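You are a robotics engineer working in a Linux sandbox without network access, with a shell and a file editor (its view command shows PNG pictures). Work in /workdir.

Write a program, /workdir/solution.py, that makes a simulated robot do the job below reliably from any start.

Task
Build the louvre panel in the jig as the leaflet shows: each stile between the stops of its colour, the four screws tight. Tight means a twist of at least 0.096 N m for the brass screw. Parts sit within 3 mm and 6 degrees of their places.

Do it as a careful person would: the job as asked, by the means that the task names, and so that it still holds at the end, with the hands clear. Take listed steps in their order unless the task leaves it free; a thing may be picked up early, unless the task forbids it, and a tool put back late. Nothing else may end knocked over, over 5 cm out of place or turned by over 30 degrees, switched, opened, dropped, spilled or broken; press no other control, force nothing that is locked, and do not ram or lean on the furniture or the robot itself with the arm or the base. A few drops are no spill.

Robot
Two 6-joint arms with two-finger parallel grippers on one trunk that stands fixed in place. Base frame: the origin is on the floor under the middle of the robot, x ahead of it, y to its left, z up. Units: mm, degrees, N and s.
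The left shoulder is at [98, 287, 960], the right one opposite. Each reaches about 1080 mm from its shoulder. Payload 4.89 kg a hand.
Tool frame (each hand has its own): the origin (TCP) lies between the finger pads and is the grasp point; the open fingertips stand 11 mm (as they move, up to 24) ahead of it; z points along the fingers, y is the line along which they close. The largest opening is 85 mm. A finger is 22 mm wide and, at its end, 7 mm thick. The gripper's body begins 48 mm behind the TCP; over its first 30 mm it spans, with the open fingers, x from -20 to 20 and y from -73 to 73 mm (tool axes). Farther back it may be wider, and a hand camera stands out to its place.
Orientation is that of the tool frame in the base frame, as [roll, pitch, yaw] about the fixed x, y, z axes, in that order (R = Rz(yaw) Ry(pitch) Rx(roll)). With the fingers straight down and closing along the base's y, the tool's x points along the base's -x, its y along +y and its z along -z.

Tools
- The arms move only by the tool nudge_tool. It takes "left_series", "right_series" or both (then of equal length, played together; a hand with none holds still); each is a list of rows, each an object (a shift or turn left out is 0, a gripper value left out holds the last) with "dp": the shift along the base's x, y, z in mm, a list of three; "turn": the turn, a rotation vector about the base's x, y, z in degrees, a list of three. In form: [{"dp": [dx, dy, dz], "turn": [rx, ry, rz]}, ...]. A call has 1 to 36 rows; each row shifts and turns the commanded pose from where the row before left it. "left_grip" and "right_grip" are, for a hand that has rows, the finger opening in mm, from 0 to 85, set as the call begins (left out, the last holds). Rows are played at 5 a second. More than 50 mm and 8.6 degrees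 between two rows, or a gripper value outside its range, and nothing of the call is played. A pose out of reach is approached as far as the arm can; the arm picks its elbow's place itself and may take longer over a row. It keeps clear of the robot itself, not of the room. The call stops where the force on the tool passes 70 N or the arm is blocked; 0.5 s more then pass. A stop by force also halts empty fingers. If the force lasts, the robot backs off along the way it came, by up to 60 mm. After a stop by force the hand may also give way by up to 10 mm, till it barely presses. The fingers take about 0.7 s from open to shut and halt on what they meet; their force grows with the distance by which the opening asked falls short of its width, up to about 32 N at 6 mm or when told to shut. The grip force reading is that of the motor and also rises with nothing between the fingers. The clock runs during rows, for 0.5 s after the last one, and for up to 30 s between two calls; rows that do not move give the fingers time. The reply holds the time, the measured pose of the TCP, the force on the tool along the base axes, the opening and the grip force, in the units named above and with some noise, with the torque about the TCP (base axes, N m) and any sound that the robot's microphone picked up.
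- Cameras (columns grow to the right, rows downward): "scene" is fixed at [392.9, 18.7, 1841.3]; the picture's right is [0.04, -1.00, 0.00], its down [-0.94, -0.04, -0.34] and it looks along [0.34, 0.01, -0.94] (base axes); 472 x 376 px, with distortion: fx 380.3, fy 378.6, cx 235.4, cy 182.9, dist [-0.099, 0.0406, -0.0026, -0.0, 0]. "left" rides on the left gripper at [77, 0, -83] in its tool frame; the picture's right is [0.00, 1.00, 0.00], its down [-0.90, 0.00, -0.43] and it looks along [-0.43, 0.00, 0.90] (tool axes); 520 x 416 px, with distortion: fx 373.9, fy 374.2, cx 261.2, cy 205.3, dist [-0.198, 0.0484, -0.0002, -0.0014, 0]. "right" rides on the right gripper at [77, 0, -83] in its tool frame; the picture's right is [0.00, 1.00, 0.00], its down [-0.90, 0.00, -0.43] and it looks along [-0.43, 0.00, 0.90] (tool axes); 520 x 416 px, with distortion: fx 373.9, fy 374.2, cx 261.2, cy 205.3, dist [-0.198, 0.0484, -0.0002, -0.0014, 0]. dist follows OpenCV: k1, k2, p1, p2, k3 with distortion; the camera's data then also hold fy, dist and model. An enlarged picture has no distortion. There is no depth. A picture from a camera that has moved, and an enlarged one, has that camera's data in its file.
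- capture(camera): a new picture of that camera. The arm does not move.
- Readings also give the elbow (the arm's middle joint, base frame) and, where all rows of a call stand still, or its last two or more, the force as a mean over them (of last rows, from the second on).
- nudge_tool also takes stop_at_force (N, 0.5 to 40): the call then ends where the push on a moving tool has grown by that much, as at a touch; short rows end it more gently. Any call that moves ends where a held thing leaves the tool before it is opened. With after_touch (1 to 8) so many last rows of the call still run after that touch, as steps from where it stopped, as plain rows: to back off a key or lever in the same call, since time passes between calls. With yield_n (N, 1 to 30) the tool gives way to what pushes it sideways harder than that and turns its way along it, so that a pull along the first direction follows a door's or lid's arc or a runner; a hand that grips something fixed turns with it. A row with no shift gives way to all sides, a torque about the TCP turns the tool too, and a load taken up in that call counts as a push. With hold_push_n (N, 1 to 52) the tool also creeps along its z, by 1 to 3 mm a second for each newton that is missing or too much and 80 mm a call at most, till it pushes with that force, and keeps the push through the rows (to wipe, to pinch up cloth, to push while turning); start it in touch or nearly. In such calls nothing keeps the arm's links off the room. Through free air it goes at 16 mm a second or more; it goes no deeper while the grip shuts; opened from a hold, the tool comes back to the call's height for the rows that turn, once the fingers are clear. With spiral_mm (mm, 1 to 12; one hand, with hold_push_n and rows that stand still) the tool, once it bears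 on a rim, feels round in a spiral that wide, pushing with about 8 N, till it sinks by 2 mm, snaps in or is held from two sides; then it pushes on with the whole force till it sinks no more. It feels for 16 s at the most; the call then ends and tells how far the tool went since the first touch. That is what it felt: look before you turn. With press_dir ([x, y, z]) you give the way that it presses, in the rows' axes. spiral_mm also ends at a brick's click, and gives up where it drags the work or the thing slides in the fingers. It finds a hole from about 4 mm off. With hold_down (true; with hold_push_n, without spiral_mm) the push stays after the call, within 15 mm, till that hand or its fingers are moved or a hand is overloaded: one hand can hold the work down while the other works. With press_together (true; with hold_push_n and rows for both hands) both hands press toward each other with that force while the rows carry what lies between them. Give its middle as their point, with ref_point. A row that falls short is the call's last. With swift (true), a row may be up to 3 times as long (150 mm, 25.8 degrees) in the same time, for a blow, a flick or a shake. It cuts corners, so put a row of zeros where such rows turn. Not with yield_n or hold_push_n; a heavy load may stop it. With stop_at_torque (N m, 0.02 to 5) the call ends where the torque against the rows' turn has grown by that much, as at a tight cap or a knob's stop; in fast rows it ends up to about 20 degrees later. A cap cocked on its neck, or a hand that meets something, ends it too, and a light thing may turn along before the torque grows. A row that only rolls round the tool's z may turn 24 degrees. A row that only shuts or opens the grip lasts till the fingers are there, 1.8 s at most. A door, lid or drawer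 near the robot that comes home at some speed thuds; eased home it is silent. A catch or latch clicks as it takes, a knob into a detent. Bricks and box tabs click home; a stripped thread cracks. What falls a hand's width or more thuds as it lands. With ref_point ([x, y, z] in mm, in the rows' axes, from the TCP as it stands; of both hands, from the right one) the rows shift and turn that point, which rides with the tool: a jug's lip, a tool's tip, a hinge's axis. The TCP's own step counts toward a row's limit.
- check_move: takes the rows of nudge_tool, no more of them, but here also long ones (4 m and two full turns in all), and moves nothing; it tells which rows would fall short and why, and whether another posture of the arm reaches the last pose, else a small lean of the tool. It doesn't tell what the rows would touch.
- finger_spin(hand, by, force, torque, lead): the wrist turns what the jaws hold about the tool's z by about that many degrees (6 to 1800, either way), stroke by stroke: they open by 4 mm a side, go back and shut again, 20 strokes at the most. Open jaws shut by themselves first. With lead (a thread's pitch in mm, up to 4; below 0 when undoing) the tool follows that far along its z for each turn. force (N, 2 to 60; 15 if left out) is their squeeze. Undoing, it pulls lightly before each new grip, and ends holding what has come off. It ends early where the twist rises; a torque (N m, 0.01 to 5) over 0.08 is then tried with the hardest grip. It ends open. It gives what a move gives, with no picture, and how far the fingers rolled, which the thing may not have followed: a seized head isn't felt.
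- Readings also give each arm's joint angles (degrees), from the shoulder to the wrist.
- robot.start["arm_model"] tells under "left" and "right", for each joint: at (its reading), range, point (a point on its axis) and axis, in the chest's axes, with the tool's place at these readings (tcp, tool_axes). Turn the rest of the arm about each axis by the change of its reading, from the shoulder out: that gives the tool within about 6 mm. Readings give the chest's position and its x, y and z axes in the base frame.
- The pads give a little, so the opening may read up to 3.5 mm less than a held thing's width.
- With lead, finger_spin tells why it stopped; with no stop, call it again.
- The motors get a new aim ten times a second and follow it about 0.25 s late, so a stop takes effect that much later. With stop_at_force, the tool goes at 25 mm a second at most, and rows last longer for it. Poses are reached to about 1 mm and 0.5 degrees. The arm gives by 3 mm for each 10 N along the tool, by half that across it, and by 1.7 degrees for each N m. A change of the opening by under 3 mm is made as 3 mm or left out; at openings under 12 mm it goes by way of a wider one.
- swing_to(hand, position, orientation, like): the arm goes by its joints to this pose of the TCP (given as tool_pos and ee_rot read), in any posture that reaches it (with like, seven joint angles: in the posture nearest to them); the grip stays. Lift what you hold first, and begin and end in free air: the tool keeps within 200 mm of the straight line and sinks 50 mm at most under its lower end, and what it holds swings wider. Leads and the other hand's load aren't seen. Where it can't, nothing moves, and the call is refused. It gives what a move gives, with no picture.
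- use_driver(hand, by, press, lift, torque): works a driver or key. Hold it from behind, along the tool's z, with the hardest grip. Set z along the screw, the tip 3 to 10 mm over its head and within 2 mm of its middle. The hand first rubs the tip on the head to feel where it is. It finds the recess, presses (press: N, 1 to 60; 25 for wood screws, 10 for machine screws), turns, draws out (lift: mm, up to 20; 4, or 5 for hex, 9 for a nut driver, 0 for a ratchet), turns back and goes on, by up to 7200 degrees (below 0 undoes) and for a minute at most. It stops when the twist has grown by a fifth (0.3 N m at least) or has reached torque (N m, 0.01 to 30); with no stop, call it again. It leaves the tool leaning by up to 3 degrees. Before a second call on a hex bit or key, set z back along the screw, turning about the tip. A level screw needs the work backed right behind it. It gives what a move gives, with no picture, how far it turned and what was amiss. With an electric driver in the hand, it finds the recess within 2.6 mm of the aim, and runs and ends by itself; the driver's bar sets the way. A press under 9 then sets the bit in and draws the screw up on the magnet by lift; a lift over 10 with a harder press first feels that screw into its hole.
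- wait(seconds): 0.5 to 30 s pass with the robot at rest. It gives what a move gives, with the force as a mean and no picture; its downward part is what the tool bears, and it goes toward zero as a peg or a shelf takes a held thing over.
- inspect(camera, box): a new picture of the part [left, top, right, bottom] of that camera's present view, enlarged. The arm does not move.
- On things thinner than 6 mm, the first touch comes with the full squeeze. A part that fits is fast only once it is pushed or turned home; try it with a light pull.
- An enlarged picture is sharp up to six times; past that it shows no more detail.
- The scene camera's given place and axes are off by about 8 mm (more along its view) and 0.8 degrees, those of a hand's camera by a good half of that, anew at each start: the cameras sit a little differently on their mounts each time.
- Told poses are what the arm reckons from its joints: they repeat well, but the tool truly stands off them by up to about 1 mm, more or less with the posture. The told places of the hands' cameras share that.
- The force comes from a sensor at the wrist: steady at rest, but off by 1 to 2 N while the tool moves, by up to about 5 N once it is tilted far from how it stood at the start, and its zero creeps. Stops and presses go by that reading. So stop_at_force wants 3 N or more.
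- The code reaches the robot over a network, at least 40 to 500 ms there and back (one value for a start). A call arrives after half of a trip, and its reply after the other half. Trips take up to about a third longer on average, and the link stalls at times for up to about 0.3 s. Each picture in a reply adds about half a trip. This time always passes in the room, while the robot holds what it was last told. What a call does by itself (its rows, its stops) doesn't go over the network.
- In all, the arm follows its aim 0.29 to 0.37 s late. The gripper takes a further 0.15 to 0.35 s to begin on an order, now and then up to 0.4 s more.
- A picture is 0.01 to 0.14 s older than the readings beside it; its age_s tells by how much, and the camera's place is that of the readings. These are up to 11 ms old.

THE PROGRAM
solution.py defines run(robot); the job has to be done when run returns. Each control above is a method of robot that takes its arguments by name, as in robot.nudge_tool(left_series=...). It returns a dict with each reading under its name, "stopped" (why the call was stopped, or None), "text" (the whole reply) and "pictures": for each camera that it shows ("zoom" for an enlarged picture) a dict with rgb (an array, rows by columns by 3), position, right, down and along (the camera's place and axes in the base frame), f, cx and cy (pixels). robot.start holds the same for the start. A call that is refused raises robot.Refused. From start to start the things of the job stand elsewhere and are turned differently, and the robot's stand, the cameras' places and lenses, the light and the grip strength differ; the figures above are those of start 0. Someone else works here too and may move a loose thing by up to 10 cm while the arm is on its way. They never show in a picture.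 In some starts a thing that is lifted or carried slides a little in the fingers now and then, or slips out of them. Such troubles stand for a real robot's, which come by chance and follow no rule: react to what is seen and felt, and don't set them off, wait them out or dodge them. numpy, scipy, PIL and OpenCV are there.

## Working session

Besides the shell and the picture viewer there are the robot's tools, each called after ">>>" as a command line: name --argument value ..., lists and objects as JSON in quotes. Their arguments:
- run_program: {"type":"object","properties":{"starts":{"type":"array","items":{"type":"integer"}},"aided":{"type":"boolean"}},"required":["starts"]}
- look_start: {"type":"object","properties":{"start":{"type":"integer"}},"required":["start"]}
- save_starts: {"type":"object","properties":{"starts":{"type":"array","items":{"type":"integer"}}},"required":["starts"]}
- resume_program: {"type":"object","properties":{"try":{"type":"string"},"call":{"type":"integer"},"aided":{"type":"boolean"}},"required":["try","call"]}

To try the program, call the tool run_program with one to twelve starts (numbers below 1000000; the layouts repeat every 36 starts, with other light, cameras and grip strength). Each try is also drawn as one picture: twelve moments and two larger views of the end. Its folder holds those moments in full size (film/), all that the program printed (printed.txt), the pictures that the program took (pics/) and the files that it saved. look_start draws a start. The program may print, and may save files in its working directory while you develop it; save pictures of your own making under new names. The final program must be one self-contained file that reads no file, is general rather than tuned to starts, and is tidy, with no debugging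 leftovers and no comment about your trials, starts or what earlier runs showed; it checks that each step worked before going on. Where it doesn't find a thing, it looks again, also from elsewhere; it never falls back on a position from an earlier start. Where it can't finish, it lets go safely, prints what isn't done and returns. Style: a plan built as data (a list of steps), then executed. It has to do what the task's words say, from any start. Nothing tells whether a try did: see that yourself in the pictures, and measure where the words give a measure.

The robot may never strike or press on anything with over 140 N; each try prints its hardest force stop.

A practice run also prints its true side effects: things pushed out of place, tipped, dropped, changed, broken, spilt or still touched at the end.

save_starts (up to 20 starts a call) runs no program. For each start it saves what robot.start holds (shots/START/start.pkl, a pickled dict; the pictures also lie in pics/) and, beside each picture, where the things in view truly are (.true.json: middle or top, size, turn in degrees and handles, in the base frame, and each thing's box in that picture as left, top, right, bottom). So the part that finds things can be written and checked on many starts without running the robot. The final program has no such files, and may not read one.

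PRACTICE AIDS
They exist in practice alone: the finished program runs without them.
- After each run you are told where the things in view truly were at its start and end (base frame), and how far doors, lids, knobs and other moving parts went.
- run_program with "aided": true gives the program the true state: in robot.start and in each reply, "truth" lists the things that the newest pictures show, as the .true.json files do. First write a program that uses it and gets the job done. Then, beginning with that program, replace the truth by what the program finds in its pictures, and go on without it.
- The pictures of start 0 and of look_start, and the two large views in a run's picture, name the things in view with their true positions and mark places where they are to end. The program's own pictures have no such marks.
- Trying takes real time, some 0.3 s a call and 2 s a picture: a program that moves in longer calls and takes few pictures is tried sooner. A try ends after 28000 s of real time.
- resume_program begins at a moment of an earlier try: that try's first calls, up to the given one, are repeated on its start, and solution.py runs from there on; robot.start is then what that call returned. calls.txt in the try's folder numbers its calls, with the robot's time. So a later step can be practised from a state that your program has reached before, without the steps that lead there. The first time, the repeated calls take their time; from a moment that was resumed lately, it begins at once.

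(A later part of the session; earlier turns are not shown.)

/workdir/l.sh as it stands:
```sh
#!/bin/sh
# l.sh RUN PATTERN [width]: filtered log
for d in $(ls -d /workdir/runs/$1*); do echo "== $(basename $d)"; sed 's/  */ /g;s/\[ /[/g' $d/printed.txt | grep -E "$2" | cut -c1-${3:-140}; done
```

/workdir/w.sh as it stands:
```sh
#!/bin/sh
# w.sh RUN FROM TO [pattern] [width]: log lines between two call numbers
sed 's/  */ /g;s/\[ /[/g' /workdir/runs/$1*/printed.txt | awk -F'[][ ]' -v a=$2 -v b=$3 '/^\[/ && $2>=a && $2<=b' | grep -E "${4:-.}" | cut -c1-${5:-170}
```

>>> run_program --starts '[1000,1001,1002,1003,1004,1005,1006,1007,1008,1009,1010,1011]' --aided false

```text
start 1000: the program ran to its end; ended at 1619 s after 869 calls; force stops 0; side effects: none; picture: runs/065_start1000/film.png
truly, at the start (base frame, mm): red-tipped stile middle [765.0, -273.0, 758.0], turned -1.0 degrees; louvre rail middle [780.0, -536.0, 758.0], turned -86.0 degrees; cover bead middle [776.0, -388.0, 754.0], turned -6.0 degrees; blue-tipped stile middle [827.0, -322.0, 758.0], turned 0.0 degrees; louvre rail middle [839.0, -627.0, 758.0], turned -93.0 degrees; cover bead middle [769.0, -449.0, 754.0], turned -6.0 degrees; louvre slat middle [718.0, 341.0, 767.0], turned 14.0 degrees; louvre slat middle [723.0, 310.0, 767.0], turned 14.0 degrees; louvre slat middle [727.0, 278.0, 767.0], turned 90.0 degrees; louvre slat middle [732.0, 246.0, 767.0], turned 14.0 degrees; louvre slat middle [736.0, 215.0, 767.0], turned 27.0 degrees; louvre slat middle [741.0, 183.0, 767.0], turned 90.0 degrees; brass screw middle [882.0, 361.0, 743.0], turned 137.0 degrees; brass screw middle [917.0, 248.0, 756.0], turned -82.0 degrees; brass screw middle [924.0, 198.0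, 756.0], turned -82.0 degrees; brass screw middle [931.0, 149.0, 756.0], turned -82.0 degrees
truly, at the end (base frame, mm): red-tipped stile middle [688.0, -50.0, 770.0], turned -90.0 degrees; louvre rail middle [779.0, 70.0, 770.0], turned -90.0 degrees; cover bead middle [688.0, -50.0, 792.0], turned -90.0 degrees; blue-tipped stile middle [868.0, -50.0, 770.0], turned -90.0 degrees; louvre rail middle [778.0, -170.0, 770.0], turned 90.0 degrees; cover bead middle [868.0, -50.0, 792.0], turned 90.0 degrees; louvre slat middle [778.0, -98.0, 771.0], turned -90.0 degrees; louvre slat middle [778.0, -66.0, 771.0], turned -90.0 degrees; louvre slat middle [778.0, -2.0, 771.0], turned -90.0 degrees; louvre slat middle [778.0, 30.0, 771.0], turned -90.0 degrees; louvre slat middle [778.0, -34.0, 771.0], turned -90.0 degrees; louvre slat middle [778.0, -130.0, 771.0], turned -90.0 degrees; brass screw middle [683.0, -120.0, 788.0], turned 134.0 degrees; brass screw middle [873.0, 20.0, 788.0], turned 152.0 degrees; cross screwdriver middle [718.0, 425.0, 841.0], turned 1.0 degrees; electric cross screwdriver middle [804.0, 424.0, 899.0], turned 1.0 degrees
truly, parts that move: way bar (green end pushed in: it drives in; red: o slides from -5 (shut) to 5 (open) mm: 5 at the start, 5 to 5 on the way, 5 at the end; electric cross screwdriver shaft turns from 0 (shut) to 360 (open) degrees: -0 at the start, -7803.6 to -0 on the way, -7803.6 at the end

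start 1001: the program ran to its end; ended at 1746 s after 850 calls; force stops 0; side effects: none; picture: runs/065_start1001/film.png
truly, at the start (base frame, mm): red-tipped stile middle [763.0, -267.0, 758.0], turned -176.0 degrees; louvre rail middle [713.0, -529.0, 758.0], turned 95.0 degrees; cover bead middle [757.0, -399.0, 754.0], turned -2.0 degrees; blue-tipped stile middle [791.0, -336.0, 758.0], turned 2.0 degrees; louvre rail middle [800.0, -626.0, 758.0], turned 119.0 degrees; cover bead middle [754.0, -461.0, 754.0], turned -2.0 degrees; louvre slat middle [713.0, 326.0, 767.0], turned 0.0 degrees; louvre slat middle [715.0, 294.0, 767.0], turned 0.0 degrees; louvre slat middle [716.0, 262.0, 767.0], turned 0.0 degrees; louvre slat middle [718.0, 230.0, 767.0], turned 0.0 degrees; louvre slat middle [719.0, 198.0, 767.0], turned 0.0 degrees; louvre slat middle [720.0, 166.0, 767.0], turned 0.0 degrees; brass screw middle [894.0, 282.0, 743.0], turned 15.0 degrees; brass screw middle [954.0, 287.0, 756.0], turned -88.0 degrees; brass screw middle [955.0, 237.0, 756.0], turned -88.0 degrees; brass screw middle [957.0, 187.0, 756.0], turned -88.0 degrees
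truly, at the end (base frame, mm): red-tipped stile middle [688.0, -50.0, 770.0], turned -90.0 degrees; louvre rail middle [778.0, 70.0, 770.0], turned 90.0 degrees; cover bead middle [867.0, -50.0, 792.0], turned 90.0 degrees; blue-tipped stile middle [868.0, -51.0, 770.0], turned -90.0 degrees; louvre rail middle [778.0, -170.0, 770.0], turned 90.0 degrees; cover bead middle [689.0, -50.0, 792.0], turned -90.0 degrees; louvre slat middle [778.0, -66.0, 771.0], turned -90.0 degrees; louvre slat middle [778.0, -130.0, 771.0], turned -90.0 degrees; louvre slat middle [778.0, -2.0, 771.0], turned -90.0 degrees; louvre slat middle [778.0, 30.0, 771.0], turned -90.0 degrees; louvre slat middle [778.0, -98.0, 771.0], turned -90.0 degrees; louvre slat middle [778.0, -34.0, 771.0], turned -90.0 degrees; brass screw middle [683.0, -120.0, 788.0], turned 98.0 degrees; brass screw middle [873.0, 19.0, 788.0], turned 115.0 degrees; cross screwdriver middle [700.0, 461.0, 841.0], turned -27.0 degrees; electric cross screwdriver middle [775.0, 421.0, 899.0], turned -27.0 degrees
truly, parts that move: way bar (green end pushed in: it drives in; red: o slides from -5 (shut) to 5 (open) mm: 5 at the start, 5 to 5 on the way, 5 at the end; electric cross screwdriver shaft turns from 0 (shut) to 360 (open) degrees: -3916.4 at the start, -7814.6 to -3916.4 on the way, -7814.6 at the end

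start 1002: the program ran to its end; ended at 1581 s after 873 calls; force stops 0; side effects: none; picture: runs/065_start1002/film.png
truly, at the start (base frame, mm): red-tipped stile middle [760.0, -264.0, 758.0], turned 6.0 degrees; louvre rail middle [859.0, -571.0, 758.0], turned -85.0 degrees; cover bead middle [791.0, -409.0, 754.0], turned 0.0 degrees; blue-tipped stile middle [783.0, -327.0, 758.0], turned 0.0 degrees; louvre rail middle [733.0, -646.0, 758.0], turned -98.0 degrees; cover bead middle [791.0, -471.0, 754.0], turned 0.0 degrees; louvre slat middle [721.0, 322.0, 767.0], turned -90.0 degrees; louvre slat middle [724.0, 290.0, 767.0], turned -90.0 degrees; louvre slat middle [727.0, 258.0, 767.0], turned 7.0 degrees; louvre slat middle [730.0, 226.0, 767.0], turned -90.0 degrees; louvre slat middle [733.0, 194.0, 767.0], turned -90.0 degrees; louvre slat middle [736.0, 163.0, 767.0], turned 14.0 degrees; brass screw middle [875.0, 344.0, 756.0], turned -91.0 degrees; brass screw middle [874.0, 294.0, 756.0], turned -91.0 degrees; brass screw middle [873.0, 244.0, 756.0], turned -91.0 degrees; brass screw middle [872.0, 194.0, 756.0], turned -91.0 degrees
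truly, at the end (base frame, mm): red-tipped stile middle [688.0, -50.0, 770.0], turned -90.0 degrees; louvre rail middle [778.0, -171.0, 770.0], turned -90.0 degrees; cover bead middle [689.0, -51.0, 792.0], turned -90.0 degrees; blue-tipped stile middle [868.0, -50.0, 770.0], turned -90.0 degrees; louvre rail middle [778.0, 69.0, 770.0], turned 90.0 degrees; cover bead middle [868.0, -50.0, 792.0], turned 90.0 degrees; louvre slat middle [778.0, -34.0, 771.0], turned -90.0 degrees; louvre slat middle [778.0, -66.0, 771.0], turned -90.0 degrees; louvre slat middle [778.0, 30.0, 771.0], turned -90.0 degrees; louvre slat middle [778.0, -2.0, 771.0], turned -90.0 degrees; louvre slat middle [778.0, -130.0, 771.0], turned -90.0 degrees; louvre slat middle [778.0, -98.0, 771.0], turned -90.0 degrees; brass screw middle [683.0, -120.0, 788.0], turned 99.0 degrees; brass screw middle [873.0, 20.0, 788.0], turned -172.0 degrees; cross screwdriver middle [781.0, 445.0, 841.0], turned 25.0 degrees; electric cross screwdriver middle [859.0, 478.0, 899.0], turned 26.0 degrees
truly, parts that move: way bar (green end pushed in: it drives in; red: o slides from -5 (shut) to 5 (open) mm: 5 at the start, 5 to 5 on the way, 5 at the end; electric cross screwdriver shaft turns from 0 (shut) to 360 (open) degrees: -7798.7 at the start, -7798.7 to -7798.7 on the way, -7798.7 at the end

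start 1003: the program ran to its end; ended at 1863 s after 1061 calls; force stops 0; side effects: none; picture: runs/065_start1003/film.png
truly, at the start (base frame, mm): red-tipped stile middle [837.0, -256.0, 758.0], turned -9.0 degrees; louvre rail middle [866.0, -524.0, 758.0], turned -90.0 degrees; cover bead middle [783.0, -392.0, 754.0], turned 0.0 degrees; blue-tipped stile middle [770.0, -334.0, 758.0], turned 1.0 degrees; louvre rail middle [862.0, -605.0, 758.0], turned -102.0 degrees; cover bead middle [783.0, -454.0, 754.0], turned 0.0 degrees; louvre slat middle [707.0, 327.0, 767.0], turned 45.0 degrees; louvre slat middle [712.0, 296.0, 767.0], turned 45.0 degrees; louvre slat middle [717.0, 264.0, 767.0], turned 90.0 degrees; louvre slat middle [722.0, 232.0, 767.0], turned 45.0 degrees; louvre slat middle [727.0, 201.0, 767.0], turned 90.0 degrees; louvre slat middle [732.0, 169.0, 767.0], turned 45.0 degrees; brass screw middle [955.0, 402.0, 743.0], turned -23.0 degrees; brass screw middle [909.0, 280.0, 756.0], turned -52.0 degrees; brass screw middle [939.0, 240.0, 756.0], turned -52.0 degrees; brass screw middle [970.0, 201.0, 756.0], turned -52.0 degrees
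truly, at the end (base frame, mm): red-tipped stile middle [688.0, -50.0, 770.0], turned -90.0 degrees; louvre rail middle [778.0, -170.0, 770.0], turned -90.0 degrees; cover bead middle [688.0, -50.0, 792.0], turned -90.0 degrees; blue-tipped stile middle [868.0, -50.0, 770.0], turned -90.0 degrees; louvre rail middle [779.0, 70.0, 770.0], turned 90.0 degrees; cover bead middle [868.0, -51.0, 792.0], turned 90.0 degrees; louvre slat middle [778.0, -2.0, 771.0], turned -90.0 degrees; louvre slat middle [778.0, -66.0, 771.0], turned -90.0 degrees; louvre slat middle [778.0, -34.0, 771.0], turned -90.0 degrees; louvre slat middle [779.0, 30.0, 771.0], turned -90.0 degrees; louvre slat middle [778.0, -98.0, 771.0], turned -90.0 degrees; louvre slat middle [778.0, -130.0, 771.0], turned -90.0 degrees; brass screw middle [683.0, -120.0, 788.0], turned -166.0 degrees; cross screwdriver middle [779.0, 476.0, 841.0], turned -5.0 degrees; electric cross screwdriver middle [865.0, 472.0, 899.0], turned -5.0 degrees; slat comb middle [719.0, 248.0, 751.0], turned -81.0 degrees
truly, parts that move: way bar (green end pushed in: it drives in; red: o slides from -5 (shut) to 5 (open) mm: 5 at the start, 5 to 5 on the way, 5 at the end; electric cross screwdriver shaft turns from 0 (shut) to 360 (open) degrees: -0 at the start, -7740.2 to -0 on the way, -7740.2 at the end

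start 1004: the program ran to its end; ended at 1914 s after 965 calls; force stops 0; side effects: lv stile0 is still touched; picture: runs/065_start1004/film.png
truly, at the start (base frame, mm): red-tipped stile middle [806.0, -167.0, 758.0], turned -2.0 degrees; louvre rail middle [833.0, -435.0, 758.0], turned -90.0 degrees; cover bead middle [839.0, -30.0, 756.0], turned -2.0 degrees; blue-tipped stile middle [774.0, -226.0, 758.0], turned 2.0 degrees; louvre rail middle [715.0, -570.0, 758.0], turned 173.0 degrees; cover bead middle [834.0, -362.0, 754.0], turned -3.0 degrees; louvre slat middle [707.0, 443.0, 767.0], turned 0.0 degrees; louvre slat middle [712.0, 412.0, 767.0], turned 0.0 degrees; louvre slat middle [717.0, 380.0, 767.0], turned 0.0 degrees; louvre slat middle [722.0, 349.0, 767.0], turned 0.0 degrees; louvre slat middle [727.0, 317.0, 767.0], turned 0.0 degrees; louvre slat middle [732.0, 285.0, 767.0], turned 0.0 degrees; brass screw middle [1062.0, 370.0, 743.0], turned -13.0 degrees; brass screw middle [1017.0, 296.0, 756.0], turned -129.0 degrees; brass screw middle [986.0, 258.0, 756.0], turned -129.0 degrees; brass screw middle [875.0, 264.0, 743.0], turned 124.0 degrees
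truly, at the end (base frame, mm): red-tipped stile middle [688.0, 49.0, 830.0], turned -90.0 degrees; louvre rail middle [833.0, -435.0, 758.0], turned -90.0 degrees; cover bead middle [656.0, -448.0, 744.0], turned 90.0 degrees; blue-tipped stile middle [774.0, -226.0, 758.0], turned 2.0 degrees; louvre rail middle [715.0, -570.0, 758.0], turned 173.0 degrees; cover bead middle [834.0, -362.0, 754.0], turned -3.0 degrees; louvre slat middle [707.0, 443.0, 767.0], turned 0.0 degrees; louvre slat middle [712.0, 412.0, 767.0], turned 0.0 degrees; louvre slat middle [717.0, 380.0, 767.0], turned 0.0 degrees; louvre slat middle [722.0, 349.0, 767.0], turned 0.0 degrees; louvre slat middle [727.0, 317.0, 767.0], turned 0.0 degrees; louvre slat middle [732.0, 285.0, 767.0], turned 0.0 degrees; brass screw middle [1062.0, 370.0, 743.0], turned -13.0 degrees; brass screw middle [1017.0, 296.0, 756.0], turned -129.0 degrees; brass screw middle [986.0, 258.0, 756.0], turned -129.0 degrees; brass screw middle [875.0, 264.0, 743.0], turned 124.0 degrees

start 1005: the program ran to its end; ended at 2024 s after 903 calls; force stops 0; side effects: none; picture: runs/065_start1005/film.png
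truly, at the start (base frame, mm): red-tipped stile middle [919.0, -312.0, 758.0], turned -1.0 degrees; louvre rail middle [803.0, -575.0, 758.0], turned -90.0 degrees; cover bead middle [845.0, -452.0, 754.0], turned -2.0 degrees; blue-tipped stile middle [820.0, -371.0, 758.0], turned -4.0 degrees; louvre rail middle [765.0, -659.0, 758.0], turned 113.0 degrees; cover bead middle [843.0, -514.0, 754.0], turned -2.0 degrees; louvre slat middle [760.0, 270.0, 767.0], turned 27.0 degrees; louvre slat middle [762.0, 238.0, 767.0], turned 27.0 degrees; louvre slat middle [763.0, 206.0, 767.0], turned 27.0 degrees; louvre slat middle [764.0, 174.0, 767.0], turned 27.0 degrees; louvre slat middle [765.0, 142.0, 767.0], turned 27.0 degrees; louvre slat middle [766.0, 110.0, 767.0], turned 27.0 degrees; brass screw middle [1020.0, 277.0, 743.0], turned -179.0 degrees; brass screw middle [904.0, 239.0, 756.0], turned -90.0 degrees; brass screw middle [903.0, 189.0, 756.0], turned -90.0 degrees; brass screw middle [926.0, 95.0, 743.0], turned 102.0 degrees
truly, at the end (base frame, mm): red-tipped stile middle [738.0, -100.0, 770.0], turned -90.0 degrees; louvre rail middle [829.0, 20.0, 770.0], turned -90.0 degrees; cover bead middle [738.0, -100.0, 792.0], turned -90.0 degrees; blue-tipped stile middle [918.0, -100.0, 770.0], turned -90.0 degrees; louvre rail middle [827.0, -220.0, 770.0], turned 90.0 degrees; cover bead middle [918.0, -100.0, 792.0], turned 90.0 degrees; louvre slat middle [828.0, -116.0, 771.0], turned -90.0 degrees; louvre slat middle [828.0, -148.0, 771.0], turned -90.0 degrees; louvre slat middle [828.0, -20.0, 771.0], turned -90.0 degrees; louvre slat middle [828.0, -52.0, 771.0], turned -90.0 degrees; louvre slat middle [828.0, -180.0, 771.0], turned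 -90.0 degrees; louvre slat middle [828.0, -84.0, 771.0], turned -90.0 degrees; brass screw middle [733.0, -30.0, 788.0], turned 94.0 degrees; brass screw middle [733.0, -170.0, 788.0], turned 107.0 degrees; cross screwdriver middle [760.0, 404.0, 841.0], turned 19.0 degrees; electric cross screwdriver middle [840.0, 435.0, 899.0], turned 20.0 degrees
truly, parts that move: way bar (green end pushed in: it drives in; red: o slides from -5 (shut) to 5 (open) mm: 5 at the start, 5 to 5 on the way, 5 at the end; electric cross screwdriver shaft turns from 0 (shut) to 360 (open) degrees: -0 at the start, -7709.8 to -0 on the way, -7709.8 at the end

start 1006: the program ran to its end; ended at 2102 s after 1049 calls; force stops 0; side effects: none; picture: runs/065_start1006/film.png
truly, at the start (base frame, mm): red-tipped stile middle [836.0, -180.0, 758.0], turned 0.0 degrees; louvre rail middle [749.0, -428.0, 758.0], turned -90.0 degrees; cover bead middle [807.0, -301.0, 754.0], turned 0.0 degrees; blue-tipped stile middle [773.0, -236.0, 758.0], turned 2.0 degrees; louvre rail middle [840.0, -508.0, 758.0], turned -66.0 degrees; cover bead middle [807.0, -363.0, 754.0], turned 0.0 degrees; louvre slat middle [737.0, 452.0, 767.0], turned -72.0 degrees; louvre slat middle [740.0, 420.0, 767.0], turned -72.0 degrees; louvre slat middle [742.0, 388.0, 767.0], turned -72.0 degrees; louvre slat middle [745.0, 356.0, 767.0], turned -114.0 degrees; louvre slat middle [748.0, 324.0, 767.0], turned -72.0 degrees; louvre slat middle [751.0, 292.0, 767.0], turned -72.0 degrees; brass screw middle [870.0, 482.0, 743.0], turned 152.0 degrees; brass screw middle [926.0, 318.0, 756.0], turned -85.0 degrees; brass screw middle [930.0, 268.0, 756.0], turned -85.0 degrees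; brass screw middle [839.0, 242.0, 743.0], turned -117.0 degrees
truly, at the end (base frame, mm): red-tipped stile middle [688.0, 50.0, 770.0], turned -90.0 degrees; louvre rail middle [778.0, 170.0, 770.0], turned 90.0 degrees; cover bead middle [868.0, 50.0, 792.0], turned 90.0 degrees; blue-tipped stile middle [868.0, 50.0, 770.0], turned -90.0 degrees; louvre rail middle [778.0, -70.0, 770.0], turned -90.0 degrees; cover bead middle [688.0, 50.0, 792.0], turned -90.0 degrees; louvre slat middle [777.0, -29.0, 771.0], turned -90.0 degrees; louvre slat middle [778.0, 35.0, 771.0], turned -90.0 degrees; louvre slat middle [778.0, 66.0, 771.0], turned -90.0 degrees; louvre slat middle [778.0, 130.0, 771.0], turned -90.0 degrees; louvre slat middle [778.0, 98.0, 771.0], turned -90.0 degrees; louvre slat middle [778.0, 3.0, 771.0], turned -90.0 degrees; brass screw middle [873.0, -20.0, 788.0], turned 117.0 degrees; cross screwdriver middle [694.0, 560.0, 841.0], turned 25.0 degrees; electric cross screwdriver middle [771.0, 594.0, 899.0], turned 26.0 degrees; way bar (green end pushed in: it drives in; red: o middle [773.0, 590.0, 848.0], slid to 5.0 (shut -5.0, open 5.0)
truly, parts that move: way bar (green end pushed in: it drives in; red: o slides from -5 (shut) to 5 (open) mm: 5 at the start, 5 to 5 on the way, 5 at the end; electric cross screwdriver shaft turns from 0 (shut) to 360 (open) degrees: -7742.6 at the start, -7742.6 to -7742.6 on the way, -7742.6 at the end

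start 1007: the program ran to its end; ended at 1661 s after 935 calls; force stops 0; side effects: none; picture: runs/065_start1007/film.png
truly, at the start (base frame, mm): red-tipped stile middle [812.0, -265.0, 758.0], turned 3.0 degrees; louvre rail middle [750.0, -525.0, 758.0], turned -88.0 degrees; cover bead middle [782.0, -396.0, 754.0], turned -2.0 degrees; blue-tipped stile middle [792.0, -330.0, 758.0], turned 178.0 degrees; louvre rail middle [747.0, -615.0, 758.0], turned -95.0 degrees; cover bead middle [780.0, -458.0, 754.0], turned -2.0 degrees; louvre slat middle [746.0, 356.0, 767.0], turned 90.0 degrees; louvre slat middle [745.0, 324.0, 767.0], turned 90.0 degrees; louvre slat middle [744.0, 292.0, 767.0], turned 90.0 degrees; louvre slat middle [743.0, 260.0, 767.0], turned 90.0 degrees; louvre slat middle [742.0, 228.0, 767.0], turned 90.0 degrees; louvre slat middle [741.0, 196.0, 767.0], turned 90.0 degrees; brass screw middle [954.0, 306.0, 743.0], turned -157.0 degrees; brass screw middle [886.0, 285.0, 756.0], turned -96.0 degrees; brass screw middle [880.0, 236.0, 756.0], turned -96.0 degrees; brass screw middle [874.0, 186.0, 756.0], turned -96.0 degrees
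truly, at the end (base frame, mm): red-tipped stile middle [688.0, -50.0, 770.0], turned -90.0 degrees; louvre rail middle [779.0, 70.0, 770.0], turned -90.0 degrees; cover bead middle [868.0, -51.0, 792.0], turned 90.0 degrees; blue-tipped stile middle [868.0, -50.0, 770.0], turned -90.0 degrees; louvre rail middle [777.0, -170.0, 770.0], turned 90.0 degrees; cover bead middle [689.0, -51.0, 792.0], turned -90.0 degrees; louvre slat middle [778.0, -130.0, 771.0], turned -90.0 degrees; louvre slat middle [778.0, -66.0, 771.0], turned -90.0 degrees; louvre slat middle [778.0, -98.0, 771.0], turned -90.0 degrees; louvre slat middle [778.0, -2.0, 771.0], turned -90.0 degrees; louvre slat middle [778.0, 30.0, 771.0], turned -90.0 degrees; louvre slat middle [778.0, -34.0, 771.0], turned -90.0 degrees; brass screw middle [683.0, -120.0, 788.0], turned 138.0 degrees; brass screw middle [873.0, 20.0, 788.0], turned -161.0 degrees; cross screwdriver middle [719.0, 456.0, 841.0], turned 20.0 degrees; electric cross screwdriver middle [800.0, 484.0, 899.0], turned 20.0 degrees
truly, parts that move: way bar (green end pushed in: it drives in; red: o slides from -5 (shut) to 5 (open) mm: 5 at the start, 5 to 5 on the way, 5 at the end; electric cross screwdriver shaft turns from 0 (shut) to 360 (open) degrees: -3925.2 at the start, -7773.2 to -3925.1 on the way, -7773.2 at the end

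start 1008: the program ran to its end; ended at 1674 s after 884 calls; force stops 0; side effects: none; picture: runs/065_start1008/film.png
truly, at the start (base frame, mm): red-tipped stile middle [796.0, -178.0, 758.0], turned -1.0 degrees; louvre rail middle [849.0, -435.0, 758.0], turned -84.0 degrees; cover bead middle [757.0, -305.0, 754.0], turned 0.0 degrees; blue-tipped stile middle [808.0, -233.0, 758.0], turned -180.0 degrees; louvre rail middle [729.0, -519.0, 758.0], turned 80.0 degrees; cover bead middle [758.0, -367.0, 754.0], turned 0.0 degrees; louvre slat middle [724.0, 445.0, 767.0], turned -90.0 degrees; louvre slat middle [725.0, 413.0, 767.0], turned -90.0 degrees; louvre slat middle [726.0, 381.0, 767.0], turned -90.0 degrees; louvre slat middle [727.0, 349.0, 767.0], turned -90.0 degrees; louvre slat middle [728.0, 317.0, 767.0], turned -90.0 degrees; louvre slat middle [729.0, 285.0, 767.0], turned -90.0 degrees; brass screw middle [849.0, 411.0, 743.0], turned -167.0 degrees; brass screw middle [909.0, 381.0, 756.0], turned -91.0 degrees; brass screw middle [908.0, 331.0, 756.0], turned -91.0 degrees; brass screw middle [907.0, 281.0, 756.0], turned -91.0 degrees
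truly, at the end (base frame, mm): red-tipped stile middle [688.0, 50.0, 770.0], turned -90.0 degrees; louvre rail middle [778.0, -70.0, 770.0], turned -90.0 degrees; cover bead middle [868.0, 50.0, 792.0], turned 90.0 degrees; blue-tipped stile middle [868.0, 50.0, 770.0], turned -90.0 degrees; louvre rail middle [779.0, 170.0, 770.0], turned -90.0 degrees; cover bead middle [688.0, 49.0, 792.0], turned -90.0 degrees; louvre slat middle [778.0, -30.0, 771.0], turned -90.0 degrees; louvre slat middle [778.0, 66.0, 771.0], turned -90.0 degrees; louvre slat middle [778.0, 34.0, 771.0], turned -90.0 degrees; louvre slat middle [778.0, 130.0, 771.0], turned -90.0 degrees; louvre slat middle [778.0, 98.0, 771.0], turned -90.0 degrees; louvre slat middle [778.0, 2.0, 771.0], turned -90.0 degrees; cross screwdriver middle [754.0, 554.0, 841.0], turned 17.0 degrees; slat comb middle [726.0, 365.0, 751.0], turned -88.0 degrees; electric cross screwdriver middle [833.0, 577.0, 899.0], turned 17.0 degrees; bead rest middle [758.0, -338.0, 745.0], turned -90.0 degrees
truly, parts that move: way bar (green end pushed in: it drives in; red: o slides from -5 (shut) to 5 (open) mm: 5 at the start, 5 to 5 on the way, 5 at the end; electric cross screwdriver shaft turns from 0 (shut) to 360 (open) degrees: -3866 at the start, -7745.8 to -3866 on the way, -7745.8 at the end

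start 1009: the program ran to its end; ended at 1958 s after 937 calls; force stops 0; side effects: none; picture: runs/065_start1009/film.png
truly, at the start (base frame, mm): red-tipped stile middle [853.0, -311.0, 758.0], turned 7.0 degrees; louvre rail middle [878.0, -628.0, 758.0], turned -3.0 degrees; cover bead middle [833.0, -442.0, 754.0], turned 0.0 degrees; blue-tipped stile middle [846.0, -381.0, 758.0], turned 1.0 degrees; louvre rail middle [751.0, -597.0, 758.0], turned -104.0 degrees; cover bead middle [833.0, -504.0, 754.0], turned 0.0 degrees; louvre slat middle [795.0, 281.0, 767.0], turned 0.0 degrees; louvre slat middle [792.0, 249.0, 767.0], turned 0.0 degrees; louvre slat middle [788.0, 217.0, 767.0], turned 0.0 degrees; louvre slat middle [784.0, 185.0, 767.0], turned 0.0 degrees; louvre slat middle [781.0, 153.0, 767.0], turned 0.0 degrees; louvre slat middle [777.0, 122.0, 767.0], turned 0.0 degrees; brass screw middle [925.0, 234.0, 743.0], turned 37.0 degrees; brass screw middle [1017.0, 208.0, 756.0], turned -76.0 degrees; brass screw middle [1029.0, 160.0, 756.0], turned -76.0 degrees; brass screw middle [949.0, 79.0, 743.0], turned -4.0 degrees
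truly, at the end (base frame, mm): red-tipped stile middle [738.0, -100.0, 770.0], turned -90.0 degrees; louvre rail middle [827.0, -220.0, 770.0], turned -90.0 degrees; cover bead middle [738.0, -100.0, 792.0], turned -90.0 degrees; blue-tipped stile middle [918.0, -100.0, 770.0], turned -90.0 degrees; louvre rail middle [829.0, 20.0, 770.0], turned 90.0 degrees; cover bead middle [918.0, -100.0, 792.0], turned 90.0 degrees; louvre slat middle [828.0, -52.0, 771.0], turned -90.0 degrees; louvre slat middle [828.0, -148.0, 771.0], turned -90.0 degrees; louvre slat middle [828.0, -84.0, 771.0], turned -90.0 degrees; louvre slat middle [828.0, -20.0, 771.0], turned -90.0 degrees; louvre slat middle [828.0, -116.0, 771.0], turned -90.0 degrees; louvre slat middle [828.0, -180.0, 771.0], turned -90.0 degrees; brass screw middle [923.0, -170.0, 788.0], turned 137.0 degrees; brass screw middle [733.0, -30.0, 788.0], turned 122.0 degrees; cross screwdriver middle [744.0, 377.0, 841.0], turned 7.0 degrees; electric cross screwdriver middle [830.0, 388.0, 899.0], turned 7.0 degrees
truly, parts that move: way bar (green end pushed in: it drives in; red: o slides from -5 (shut) to 5 (open) mm: 5 at the start, 5 to 5 on the way, 5 at the end; electric cross screwdriver shaft turns from 0 (shut) to 360 (open) degrees: -1907.5 at the start, -7771 to -1907.5 on the way, -7771 at the end

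start 1010: the program ran to its end; ended at 1736 s after 886 calls; force stops 0; side effects: lv tools power is still touched; picture: runs/065_start1010/film.png
truly, at the start (base frame, mm): red-tipped stile middle [776.0, -204.0, 758.0], turned 2.0 degrees; louvre rail middle [753.0, -475.0, 758.0], turned -90.0 degrees; cover bead middle [785.0, -339.0, 754.0], turned -3.0 degrees; blue-tipped stile middle [767.0, -270.0, 758.0], turned 5.0 degrees; louvre rail middle [725.0, -555.0, 758.0], turned -104.0 degrees; cover bead middle [739.0, -398.0, 754.0], turned -8.0 degrees; louvre slat middle [726.0, 362.0, 767.0], turned -14.0 degrees; louvre slat middle [726.0, 330.0, 767.0], turned -14.0 degrees; louvre slat middle [725.0, 298.0, 767.0], turned -14.0 degrees; louvre slat middle [725.0, 266.0, 767.0], turned -14.0 degrees; louvre slat middle [724.0, 234.0, 767.0], turned -14.0 degrees; louvre slat middle [723.0, 202.0, 767.0], turned -14.0 degrees; brass screw middle [956.0, 380.0, 756.0], turned -89.0 degrees; brass screw middle [956.0, 330.0, 756.0], turned -89.0 degrees; brass screw middle [956.0, 280.0, 756.0], turned -89.0 degrees; brass screw middle [957.0, 230.0, 756.0], turned -89.0 degrees
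truly, at the end (base frame, mm): red-tipped stile middle [688.0, -1.0, 770.0], turned -90.0 degrees; louvre rail middle [778.0, -121.0, 770.0], turned -90.0 degrees; cover bead middle [867.0, -1.0, 792.0], turned 90.0 degrees; blue-tipped stile middle [868.0, -1.0, 770.0], turned -90.0 degrees; louvre rail middle [778.0, 119.0, 770.0], turned 90.0 degrees; cover bead middle [688.0, -1.0, 792.0], turned -90.0 degrees; louvre slat middle [778.0, -16.0, 771.0], turned -90.0 degrees; louvre slat middle [778.0, -48.0, 771.0], turned -90.0 degrees; louvre slat middle [778.0, 48.0, 771.0], turned -90.0 degrees; louvre slat middle [778.0, 80.0, 771.0], turned -90.0 degrees; louvre slat middle [778.0, -80.0, 771.0], turned -90.0 degrees; louvre slat middle [778.0, 16.0, 771.0], turned -90.0 degrees; brass screw middle [683.0, 69.0, 799.0], turned -161.0 degrees; brass screw middle [873.0, 69.0, 799.0], turned -86.0 degrees; brass screw middle [873.0, -71.0, 788.0], turned -157.0 degrees; electric cross screwdriver middle [868.0, 73.0, 967.0], turned -22.0 degrees
truly, parts that move: way bar (green end pushed in: it drives in; red: o slides from -5 (shut) to 5 (open) mm: 5 at the start, 5 to 5 on the way, 5 at the end; electric cross screwdriver shaft turns from 0 (shut) to 360 (open) degrees: -9434.9 at the start, -11993.4 to -9434.9 on the way, -11993.4 at the end

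start 1011: the program ran to its end; ended at 2309 s after 1176 calls; force stops 0; side effects: none; picture: runs/065_start1011/film.png
truly, at the start (base frame, mm): red-tipped stile middle [783.0, -215.0, 758.0], turned 0.0 degrees; louvre rail middle [753.0, -475.0, 758.0], turned -90.0 degrees; cover bead middle [783.0, -342.0, 754.0], turned 0.0 degrees; blue-tipped stile middle [783.0, -277.0, 758.0], turned 0.0 degrees; louvre rail middle [786.0, -620.0, 758.0], turned -143.0 degrees; cover bead middle [757.0, -392.0, 754.0], turned -178.0 degrees; louvre slat middle [738.0, 380.0, 767.0], turned 0.0 degrees; louvre slat middle [738.0, 348.0, 767.0], turned 0.0 degrees; louvre slat middle [738.0, 316.0, 767.0], turned 0.0 degrees; louvre slat middle [738.0, 284.0, 767.0], turned 0.0 degrees; louvre slat middle [738.0, 252.0, 767.0], turned 0.0 degrees; louvre slat middle [738.0, 220.0, 767.0], turned 0.0 degrees; brass screw middle [867.0, 453.0, 743.0], turned -177.0 degrees; brass screw middle [873.0, 325.0, 756.0], turned -90.0 degrees; brass screw middle [873.0, 275.0, 756.0], turned -90.0 degrees; brass screw middle [873.0, 225.0, 756.0], turned -90.0 degrees
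truly, at the end (base frame, mm): red-tipped stile middle [688.0, 0.0, 770.0], turned -90.0 degrees; louvre rail middle [779.0, 119.0, 770.0], turned -90.0 degrees; cover bead middle [868.0, 0.0, 792.0], turned 90.0 degrees; blue-tipped stile middle [868.0, -1.0, 770.0], turned -90.0 degrees; louvre rail middle [778.0, -120.0, 770.0], turned 90.0 degrees; cover bead middle [688.0, -1.0, 792.0], turned -90.0 degrees; louvre slat middle [778.0, 48.0, 771.0], turned -90.0 degrees; louvre slat middle [778.0, -48.0, 771.0], turned -90.0 degrees; louvre slat middle [778.0, 16.0, 771.0], turned -90.0 degrees; louvre slat middle [778.0, 80.0, 771.0], turned -90.0 degrees; louvre slat middle [778.0, -16.0, 771.0], turned -90.0 degrees; louvre slat middle [778.0, -80.0, 771.0], turned -90.0 degrees; brass screw middle [683.0, -70.0, 788.0], turned 98.0 degrees; cross screwdriver middle [718.0, 489.0, 841.0], turned 1.0 degrees; electric cross screwdriver middle [805.0, 492.0, 899.0], turned 0.0 degrees; way bar (green end pushed in: it drives in; red: o middle [804.0, 486.0, 849.0], slid to 5.0 (shut -5.0, open 5.0)
truly, parts that move: way bar (green end pushed in: it drives in; red: o slides from -5 (shut) to 5 (open) mm: 5 at the start, 5 to 5 on the way, 5 at the end; electric cross screwdriver shaft turns from 0 (shut) to 360 (open) degrees: -0 at the start, -7856.9 to -0 on the way, -7856.9 at the end
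```

```bash
cd /workdir; ./l.sh 065 'ALL DONE|TROUBLE|FAILED|Error|HUNT|LEANT|SWEEP|PROPPED|TURN|PUSH|straightened' 150
```

```text
== 065_start1000
[77 137] TROUBLE lay the red stile the red stile does not show where it was None None
[869 1618] ALL DONE
== 065_start1001
[446 918] TROUBLE slide in slat 6 the slat 6 is not where it was None None
[677 1371] straightened 5.00 <[730.6 -14.2 813.6] r[-180. 0. -90.]> [2. 0. -0.1] [-21.92 -0.7 1.53 -0.1 0. -0.2 ]
[850 1746] ALL DONE
== 065_start1002
[82 137] TROUBLE lay the red stile the fingers did not close on the red stile None None
[650 1185] straightened 5.00 <[826.2 -14.7 813.6] r[-180. 0. -90.]> [-0.6 0.1 3.1] [21.63 0.07 1.33 -0.1 0.1 0.05]
[873 1581] ALL DONE
== 065_start1003
[124 205] TROUBLE lay the blue stile the blue stile has slipped out of the right hand None None
[145 236] HUNT blue stile [865.62 -50.35 770. ] <[852.4 -50.4 773.6] r[14.7 -0. 89.8]>
[150 249] TROUBLE lay the blue stile no free way for the right hand None None
[171 284] HUNT blue stile [853.01 -50.55 770. ] <[852.4 -50.3 774.6] r[14.5 0.1 89.8]>
[176 297] TROUBLE lay the blue stile no free way for the right hand None None
[197 333] HUNT blue stile [852.53 -50.78 770. ] <[852.4 -50.3 773.9] r[14.6 -0.1 89.8]>
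[202 346] TROUBLE lay the blue stile no free way for the right hand None None
[223 380] HUNT blue stile [852.58 -50.59 770. ] <[852.4 -50.4 774. ] r[14.6 -0.1 89.8]>
[228 394] TROUBLE lay the blue stile no free way for the right hand None None
[249 429] HUNT blue stile [852.67 -50.59 770. ] <[852.4 -50.4 774.4] r[14.5 -0. 89.8]>
[254 442] TROUBLE lay the blue stile no free way for the right hand None None
[275 476] HUNT blue stile [852.64 -50.72 770. ] <[852.6 -50.5 774. ] r[14.7 -0.2 89.8]>
[280 489] TROUBLE lay the blue stile no free way for the right hand None None
[301 524] HUNT blue stile [852.71 -50.69 770. ] <[852.6 -50.5 773.9] r[14.6 -0.1 89.8]>
[1061 1863] ALL DONE
== 065_start1004
[189 362] TROUBLE lay the red stile the red stile does not go down into its place None None
[300 585] TROUBLE lay the red stile the red stile does not go down into its place None None
[367 729] TROUBLE lay the red stile the red stile is not quite in its place None None
[388 766] HUNT red stile [687.28 49.4 770. ] <[687.7 50. 770.7] r[0.2 -0.2 -90. ]>
[491 961] TROUBLE lay the red stile the red stile does not go down into its place None None
[517 1018] HUNT red stile [757.36 26.3 770. ] <[757.6 27. 770.2] r[-0.2 0.1 89.8]>
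[608 1196] TROUBLE lay the red stile the red stile does not go down into its place None None
[634 1254] HUNT red stile [758.47 25.99 770. ] <[758.8 26.6 770. ] r[0.3 -0. 90.1]>
[723 1429] TROUBLE lay the red stile the red stile does not go down into its place None None
[749 1486] HUNT red stile [757.33 26.48 770. ] <[757.4 26.8 770.3] r[-0.3 0.1 90.1]>
[840 1664] TROUBLE lay the red stile the red stile does not go down into its place None None
[866 1723] HUNT red stile [756.33 26.52 770. ] <[756.9 26.9 770.3] r[-0.3 0.1 89.8]>
[965 1913] TROUBLE lay the red stile the red stile does not go down into its place None None
[965 1913] FAILED 3 lay the red stile
== 065_start1005
[701 1548] straightened 5.00 <[779.5 -64.6 813.6] r[-180. 0. -90.]> [1.2 -1.4 0. ] [-16.33 -0.28 0.63 0.2 0.2 -0.05]
[903 2024] ALL DONE
== 065_start1006
[77 143] TROUBLE lay the red stile the red stile does not show where it was None None
[105 195] TROUBLE lay the red stile the red stile has slipped out of the right hand None None
[126 232] HUNT red stile [834.55 -77.15 770. ] <[859. -137.3 764. ] r[99.5 3. -12.6]>
[141 263] TURN -1.00 <[757.7 50.5 842. ] r[45. 0. -179.9]> <[-35.6 0. 23.7] r[180. 0. -0.]>
[177 350] HUNT red stile [756.98 29.49 770. ] <[757.3 29.5 769.8] r[-0. -0. 90.5]>
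[715 1448] straightened 5.00 <[823.5 85.4 814.6] r[-174.8 3. -89.7]> [-2.7 0.1 -0.9] [21.73 -0.21 0.06 0.1 0.22 -0.05]
[767 1537] PROPPED 3 13.87 2.63 13.87 2.63 <[870.1 481.2 743.2] r[-6.5 83. 30. ]>
[824 1652] PROPPED 3 14.14 2.48 14.16 2.55 <[839.7 241.9 743.3] r[1.3 83. -0. ]>
[838 1680] TROUBLE stand screw 4 in its hole the screw 4 has slipped out of the left hand None None
[1049 2102] ALL DONE
== 065_start1007
[77 127] TROUBLE lay the red stile the red stile does not show where it was None None
[696 1210] TROUBLE stand screw 4 in its hole the fingers did not close on the screw 4 None None
[728 1270] TROUBLE stand screw 4 in its hole the fingers did not close on the screw 4 None None
[935 1661] ALL DONE
== 065_start1008
[141 259] TROUBLE fit the left rail the rail 1 does not show where it was None None
[162 293] HUNT rail 1 [730.66 -518.63 770. ] <[682.5 -488.5 758.4] r[-0. 0. 169.6]>
[884 1674] ALL DONE
== 065_start1009
[440 919] TROUBLE slide in slat 6 the slat 6 is not where it was None None
[646 1330] TROUBLE stand screw 3 in its hole the fingers did not close on the screw 3 None None
[711 1462] TROUBLE stand screw 4 in its hole the fingers did not close on the screw 4 None None
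[937 1958] ALL DONE
== 065_start1010
[687 1350] straightened 5.00 <[730.9 34.8 813.6] r[-180. 0. -90.1]> [2. -0.4 0.1] [-21.9 0.24 0.83 -0. -0. 0.07]
[790 1557] TROUBLE tighten screw 2 the screw has not been driven home None None
[797 1565] TROUBLE tighten screw 2 the driver has shifted in the fingers None None
[812 1590] TROUBLE tighten screw 2 the bit and the screw are not to be seen None None
[828 1620] TROUBLE tighten screw 2 the bit and the screw are not to be seen None None
[844 1650] TROUBLE tighten screw 2 the bit and the screw are not to be seen None None
[858 1678] TROUBLE tighten screw 2 the bit and the screw are not to be seen None None
[872 1706] TROUBLE tighten screw 2 the bit and the screw are not to be seen None None
[886 1735] TROUBLE tighten screw 2 the bit and the screw are not to be seen None None
[886 1735] FAILED 20 tighten screw 2
== 065_start1011
[40 70] TROUBLE find the jig the left camera does not agree with the jig None None
[82 147] TROUBLE find the jig the left camera does not agree with the jig None None
[124 224] TROUBLE find the jig the left camera does not agree with the jig None None
[166 302] TROUBLE find the jig the left camera does not agree with the jig None None
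[208 378] TROUBLE find the jig the left camera does not agree with the jig None None
[833 1605] TROUBLE stand screw 2 in its hole the screw 2 has shifted in the fingers None None
[1053 2051] TROUBLE tighten screw 3 the screw has not been driven home None None
[1086 2114] TROUBLE tighten screw 3 the screw has not been driven home None None
[1176 2309] ALL DONE
```

```bash
cd /workdir && ./w.sh 065_start1004 0 135 'calib|grasp|gripped|load|down|against|weight|refit' 190; ./w.sh 065_start1004 330 370 'calib|grasp|gripped|load|down|against|weight|refit|MISS' 190
```

```text
[21 36] calibrated right <[-0.9 9.7 -5.7] r[-0.2 0.2 -0.1]> <[777.6 49.5 752. ] r[0. 0. 0.1]> 0.82
[39 72] calibrated left <[-4.8 2.4 1.7] r[0.5 0.6 0.2]> <[777.4 49.5 752. ] r[0. 0. 0.]> 0.92
[71 139] refit bead 2 0.87 0.68 <[837.5 -30.8 755.7] r[-0.1 0.8 178.4]> [-0.5 -1.05 0.12 0.14 -0.02 0.74]
[80 153] grasp bead 2 3.50 30.00 40.00 <[2.2 0. 21.9] r[180. -8. 180.]>
[84 162] refit bead 2 0.90 0.65 <[838.8 -29.8 755.8] r[0.1 -0.7 -1.9]> [1.28 0.94 0.1 0.01 0.1 -0.31]
[88 170] gripped 30.00 [0.65 0.11 -0.45] [0.08 -0.44 -0.61 0.15 -0.19 0.04]
[91 175] weight bead 2 0.47 0.12
[94 186] set down bead 2 [0.6 -0.1 -0.3] <[655.9 -448.4 743.8] r[0. -0.4 90.2]>
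[100 196] refit red stile 0.89 0.79 <[806.1 -166.7 758.5] r[0.1 0.1 -1.8]> [-0.29 0.41 -0.13 0.06 0.01 -0. ]
[100 196] grasp red stile 0.00 30.00 40.00 <[-0. 0. 16.7] r[180. 0. 180.]>
[104 204] refit red stile 0.94 0.72 <[806.4 -166.8 758.2] r[-0. -0. -1.8]> [0.3 -0.04 0.18 -0.01 -0.03 0. ]
[106 210] gripped 30.00 [-0.22 0.13 -0.36] [-0.69 0.09 0.5 0.01 0.2 -0.13]
[109 214] weight red stile 2.01 0.05
[112 221] load 30.00 1.00 1.00 [0.31 -3.26 1.81 0.05 0.08 0.12]
[114 224] down [0.3 0.3 -1.5] [0.04 0.11 -0.01] [1.86 0.61 46.34 -0.15 -0.12 0.14]
[115 229] down [0. -1.8 0.2] [0.43 0.12 0.05] [2.26 0.41 38.94 0.35 -0.12 0.24]
[119 233] load 30.00 0.93 0.92 [0.01 -0.07 0.09 0.08 -0. 0.03]
[123 239] down [0.8 0.3 -2.1] [-0.05 0.05 0.01] [1.68 -0.68 45.33 -0.08 -0.22 0.17]
[124 243] down [0.2 -1.5 0.4] [0.23 -0.02 0.04] [2.08 -0.78 39.53 0.32 -0.12 0.27]
[125 246] down [0.7 -0.9 0.2] [0.18 0.03 -0.01] [2.28 -1.48 21.03 0.22 -0.12 0.07]
[126 247] down [0.5 -0.3 -1.9] [0.03 0. 0.01] [1.98 -1.68 20.93 0.02 -0.12 0.17]
[130 252] load 30.00 0.97 0.97 [-0. -0.41 -0.2 8.02 -0.07 0.14]
[132 256] down [0.4 0. -1.7] [0.02 0.07 0. ] [2.05 0.19 45.61 -0.06 0.17 -0.23]
[133 260] down [0.1 0.3 -1.7] [-0.03 0.02 -0.01] [2.25 0.19 37.71 -0.06 0.17 -0.23]
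[134 264] down [0.9 -2.9 0.3] [0.09 0.13 0.01] [1.75 -0.41 5.41 0.04 0.17 -0.23]
[135 265] down [0.1 -0.9 0. ] [0.03 0.12 0. ] [1.45 -0.51 4.81 -0.06 0.17 -0.23]
[332 663] load 30.00 0.92 0.63 [0.29 -2.95 1.83 0.05 0.08 0.12]
[334 667] down [0.5 0. -1.9] [-0.06 -0.05 0.02] [1.55 0.09 47.12 -0.15 0.08 0.14]
[335 672] down [0.8 -0.1 -1.9] [-0.05 -0.02 -0.01] [1.75 -0.01 38.22 -0.15 0.08 0.14]
[336 675] down [0.1 -2.2 -2.3] [-0.09 -0.02 0.06] [1.75 -1.31 11.72 -0.35 0.08 0.14]
[337 676] down [0.8 -0.3 -1.4] [-0.2 -0.05 -0.04] [1.95 -1.31 8.32 -0.35 0.08 0.04]
[338 678] down [0.8 -0.5 -0.6] [-0.15 -0.07 -0.04] [1.85 -1.41 8.32 -0.45 0.08 0.04]
[342 683] load 30.00 0.89 0.61 [0.02 -0.63 0.07 3.15 0.01 0.16]
[345 688] down [0. -0.2 -1.7] [0.01 -0.03 0.01] [1.66 0.35 46.09 -0.2 0.19 0.29]
[346 692] down [0.8 -2.2 0.6] [0.31 0.04 -0.03] [1.86 -0.35 38.59 0.2 0.18 0.19]
[350 697] load 30.00 0.93 0.61 [-0.01 -0.04 -0.08 0.87 -0. 0.01]
[354 703] down [0.4 -0.5 -2.3] [0.19 0. 0.01] [1.84 -0.41 46.48 -0.03 0.09 -0.29]
[355 707] down [0.5 0.1 -2. ] [0.1 0.04 0. ] [2.14 -0.71 38.48 -0.03 0.09 -0.29]
[356 710] down [0.3 -0.6 -1.5] [0.18 -0.01 0. ] [2.14 -0.71 5.28 -0.03 -0.01 -0.29]
[357 712] down [-0.6 -0.3 0. ] [0.02 0. -0.05] [1.34 -0.61 4.08 0.17 -0.01 -0.19]
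[359 715] against [1.2 0.3 -1.5] [0.34 -0.81 5.98 0.07 -0.01 -0.09]
[360 718] down [0.8 0.5 -0.7] [-0.03 0. -0.07] [0.74 -0.71 1.98 -0.03 -0.01 -0.19]
[361 720] down [0.3 0.3 0.3] [0.02 0. -0.09] [0.74 -0.71 1.98 0.07 -0.01 -0.19]
[366 729] refit red stile 0.87 0.53 <[688. 48.8 772.9] r[0.2 -0.2 -90.1]> [-0.25 1.67 0.92 -0.25 -0.23 0.01]
[366 729] MISS red stile [0.69 -0.52 2.68 0.27 -0.52 3.11]
```

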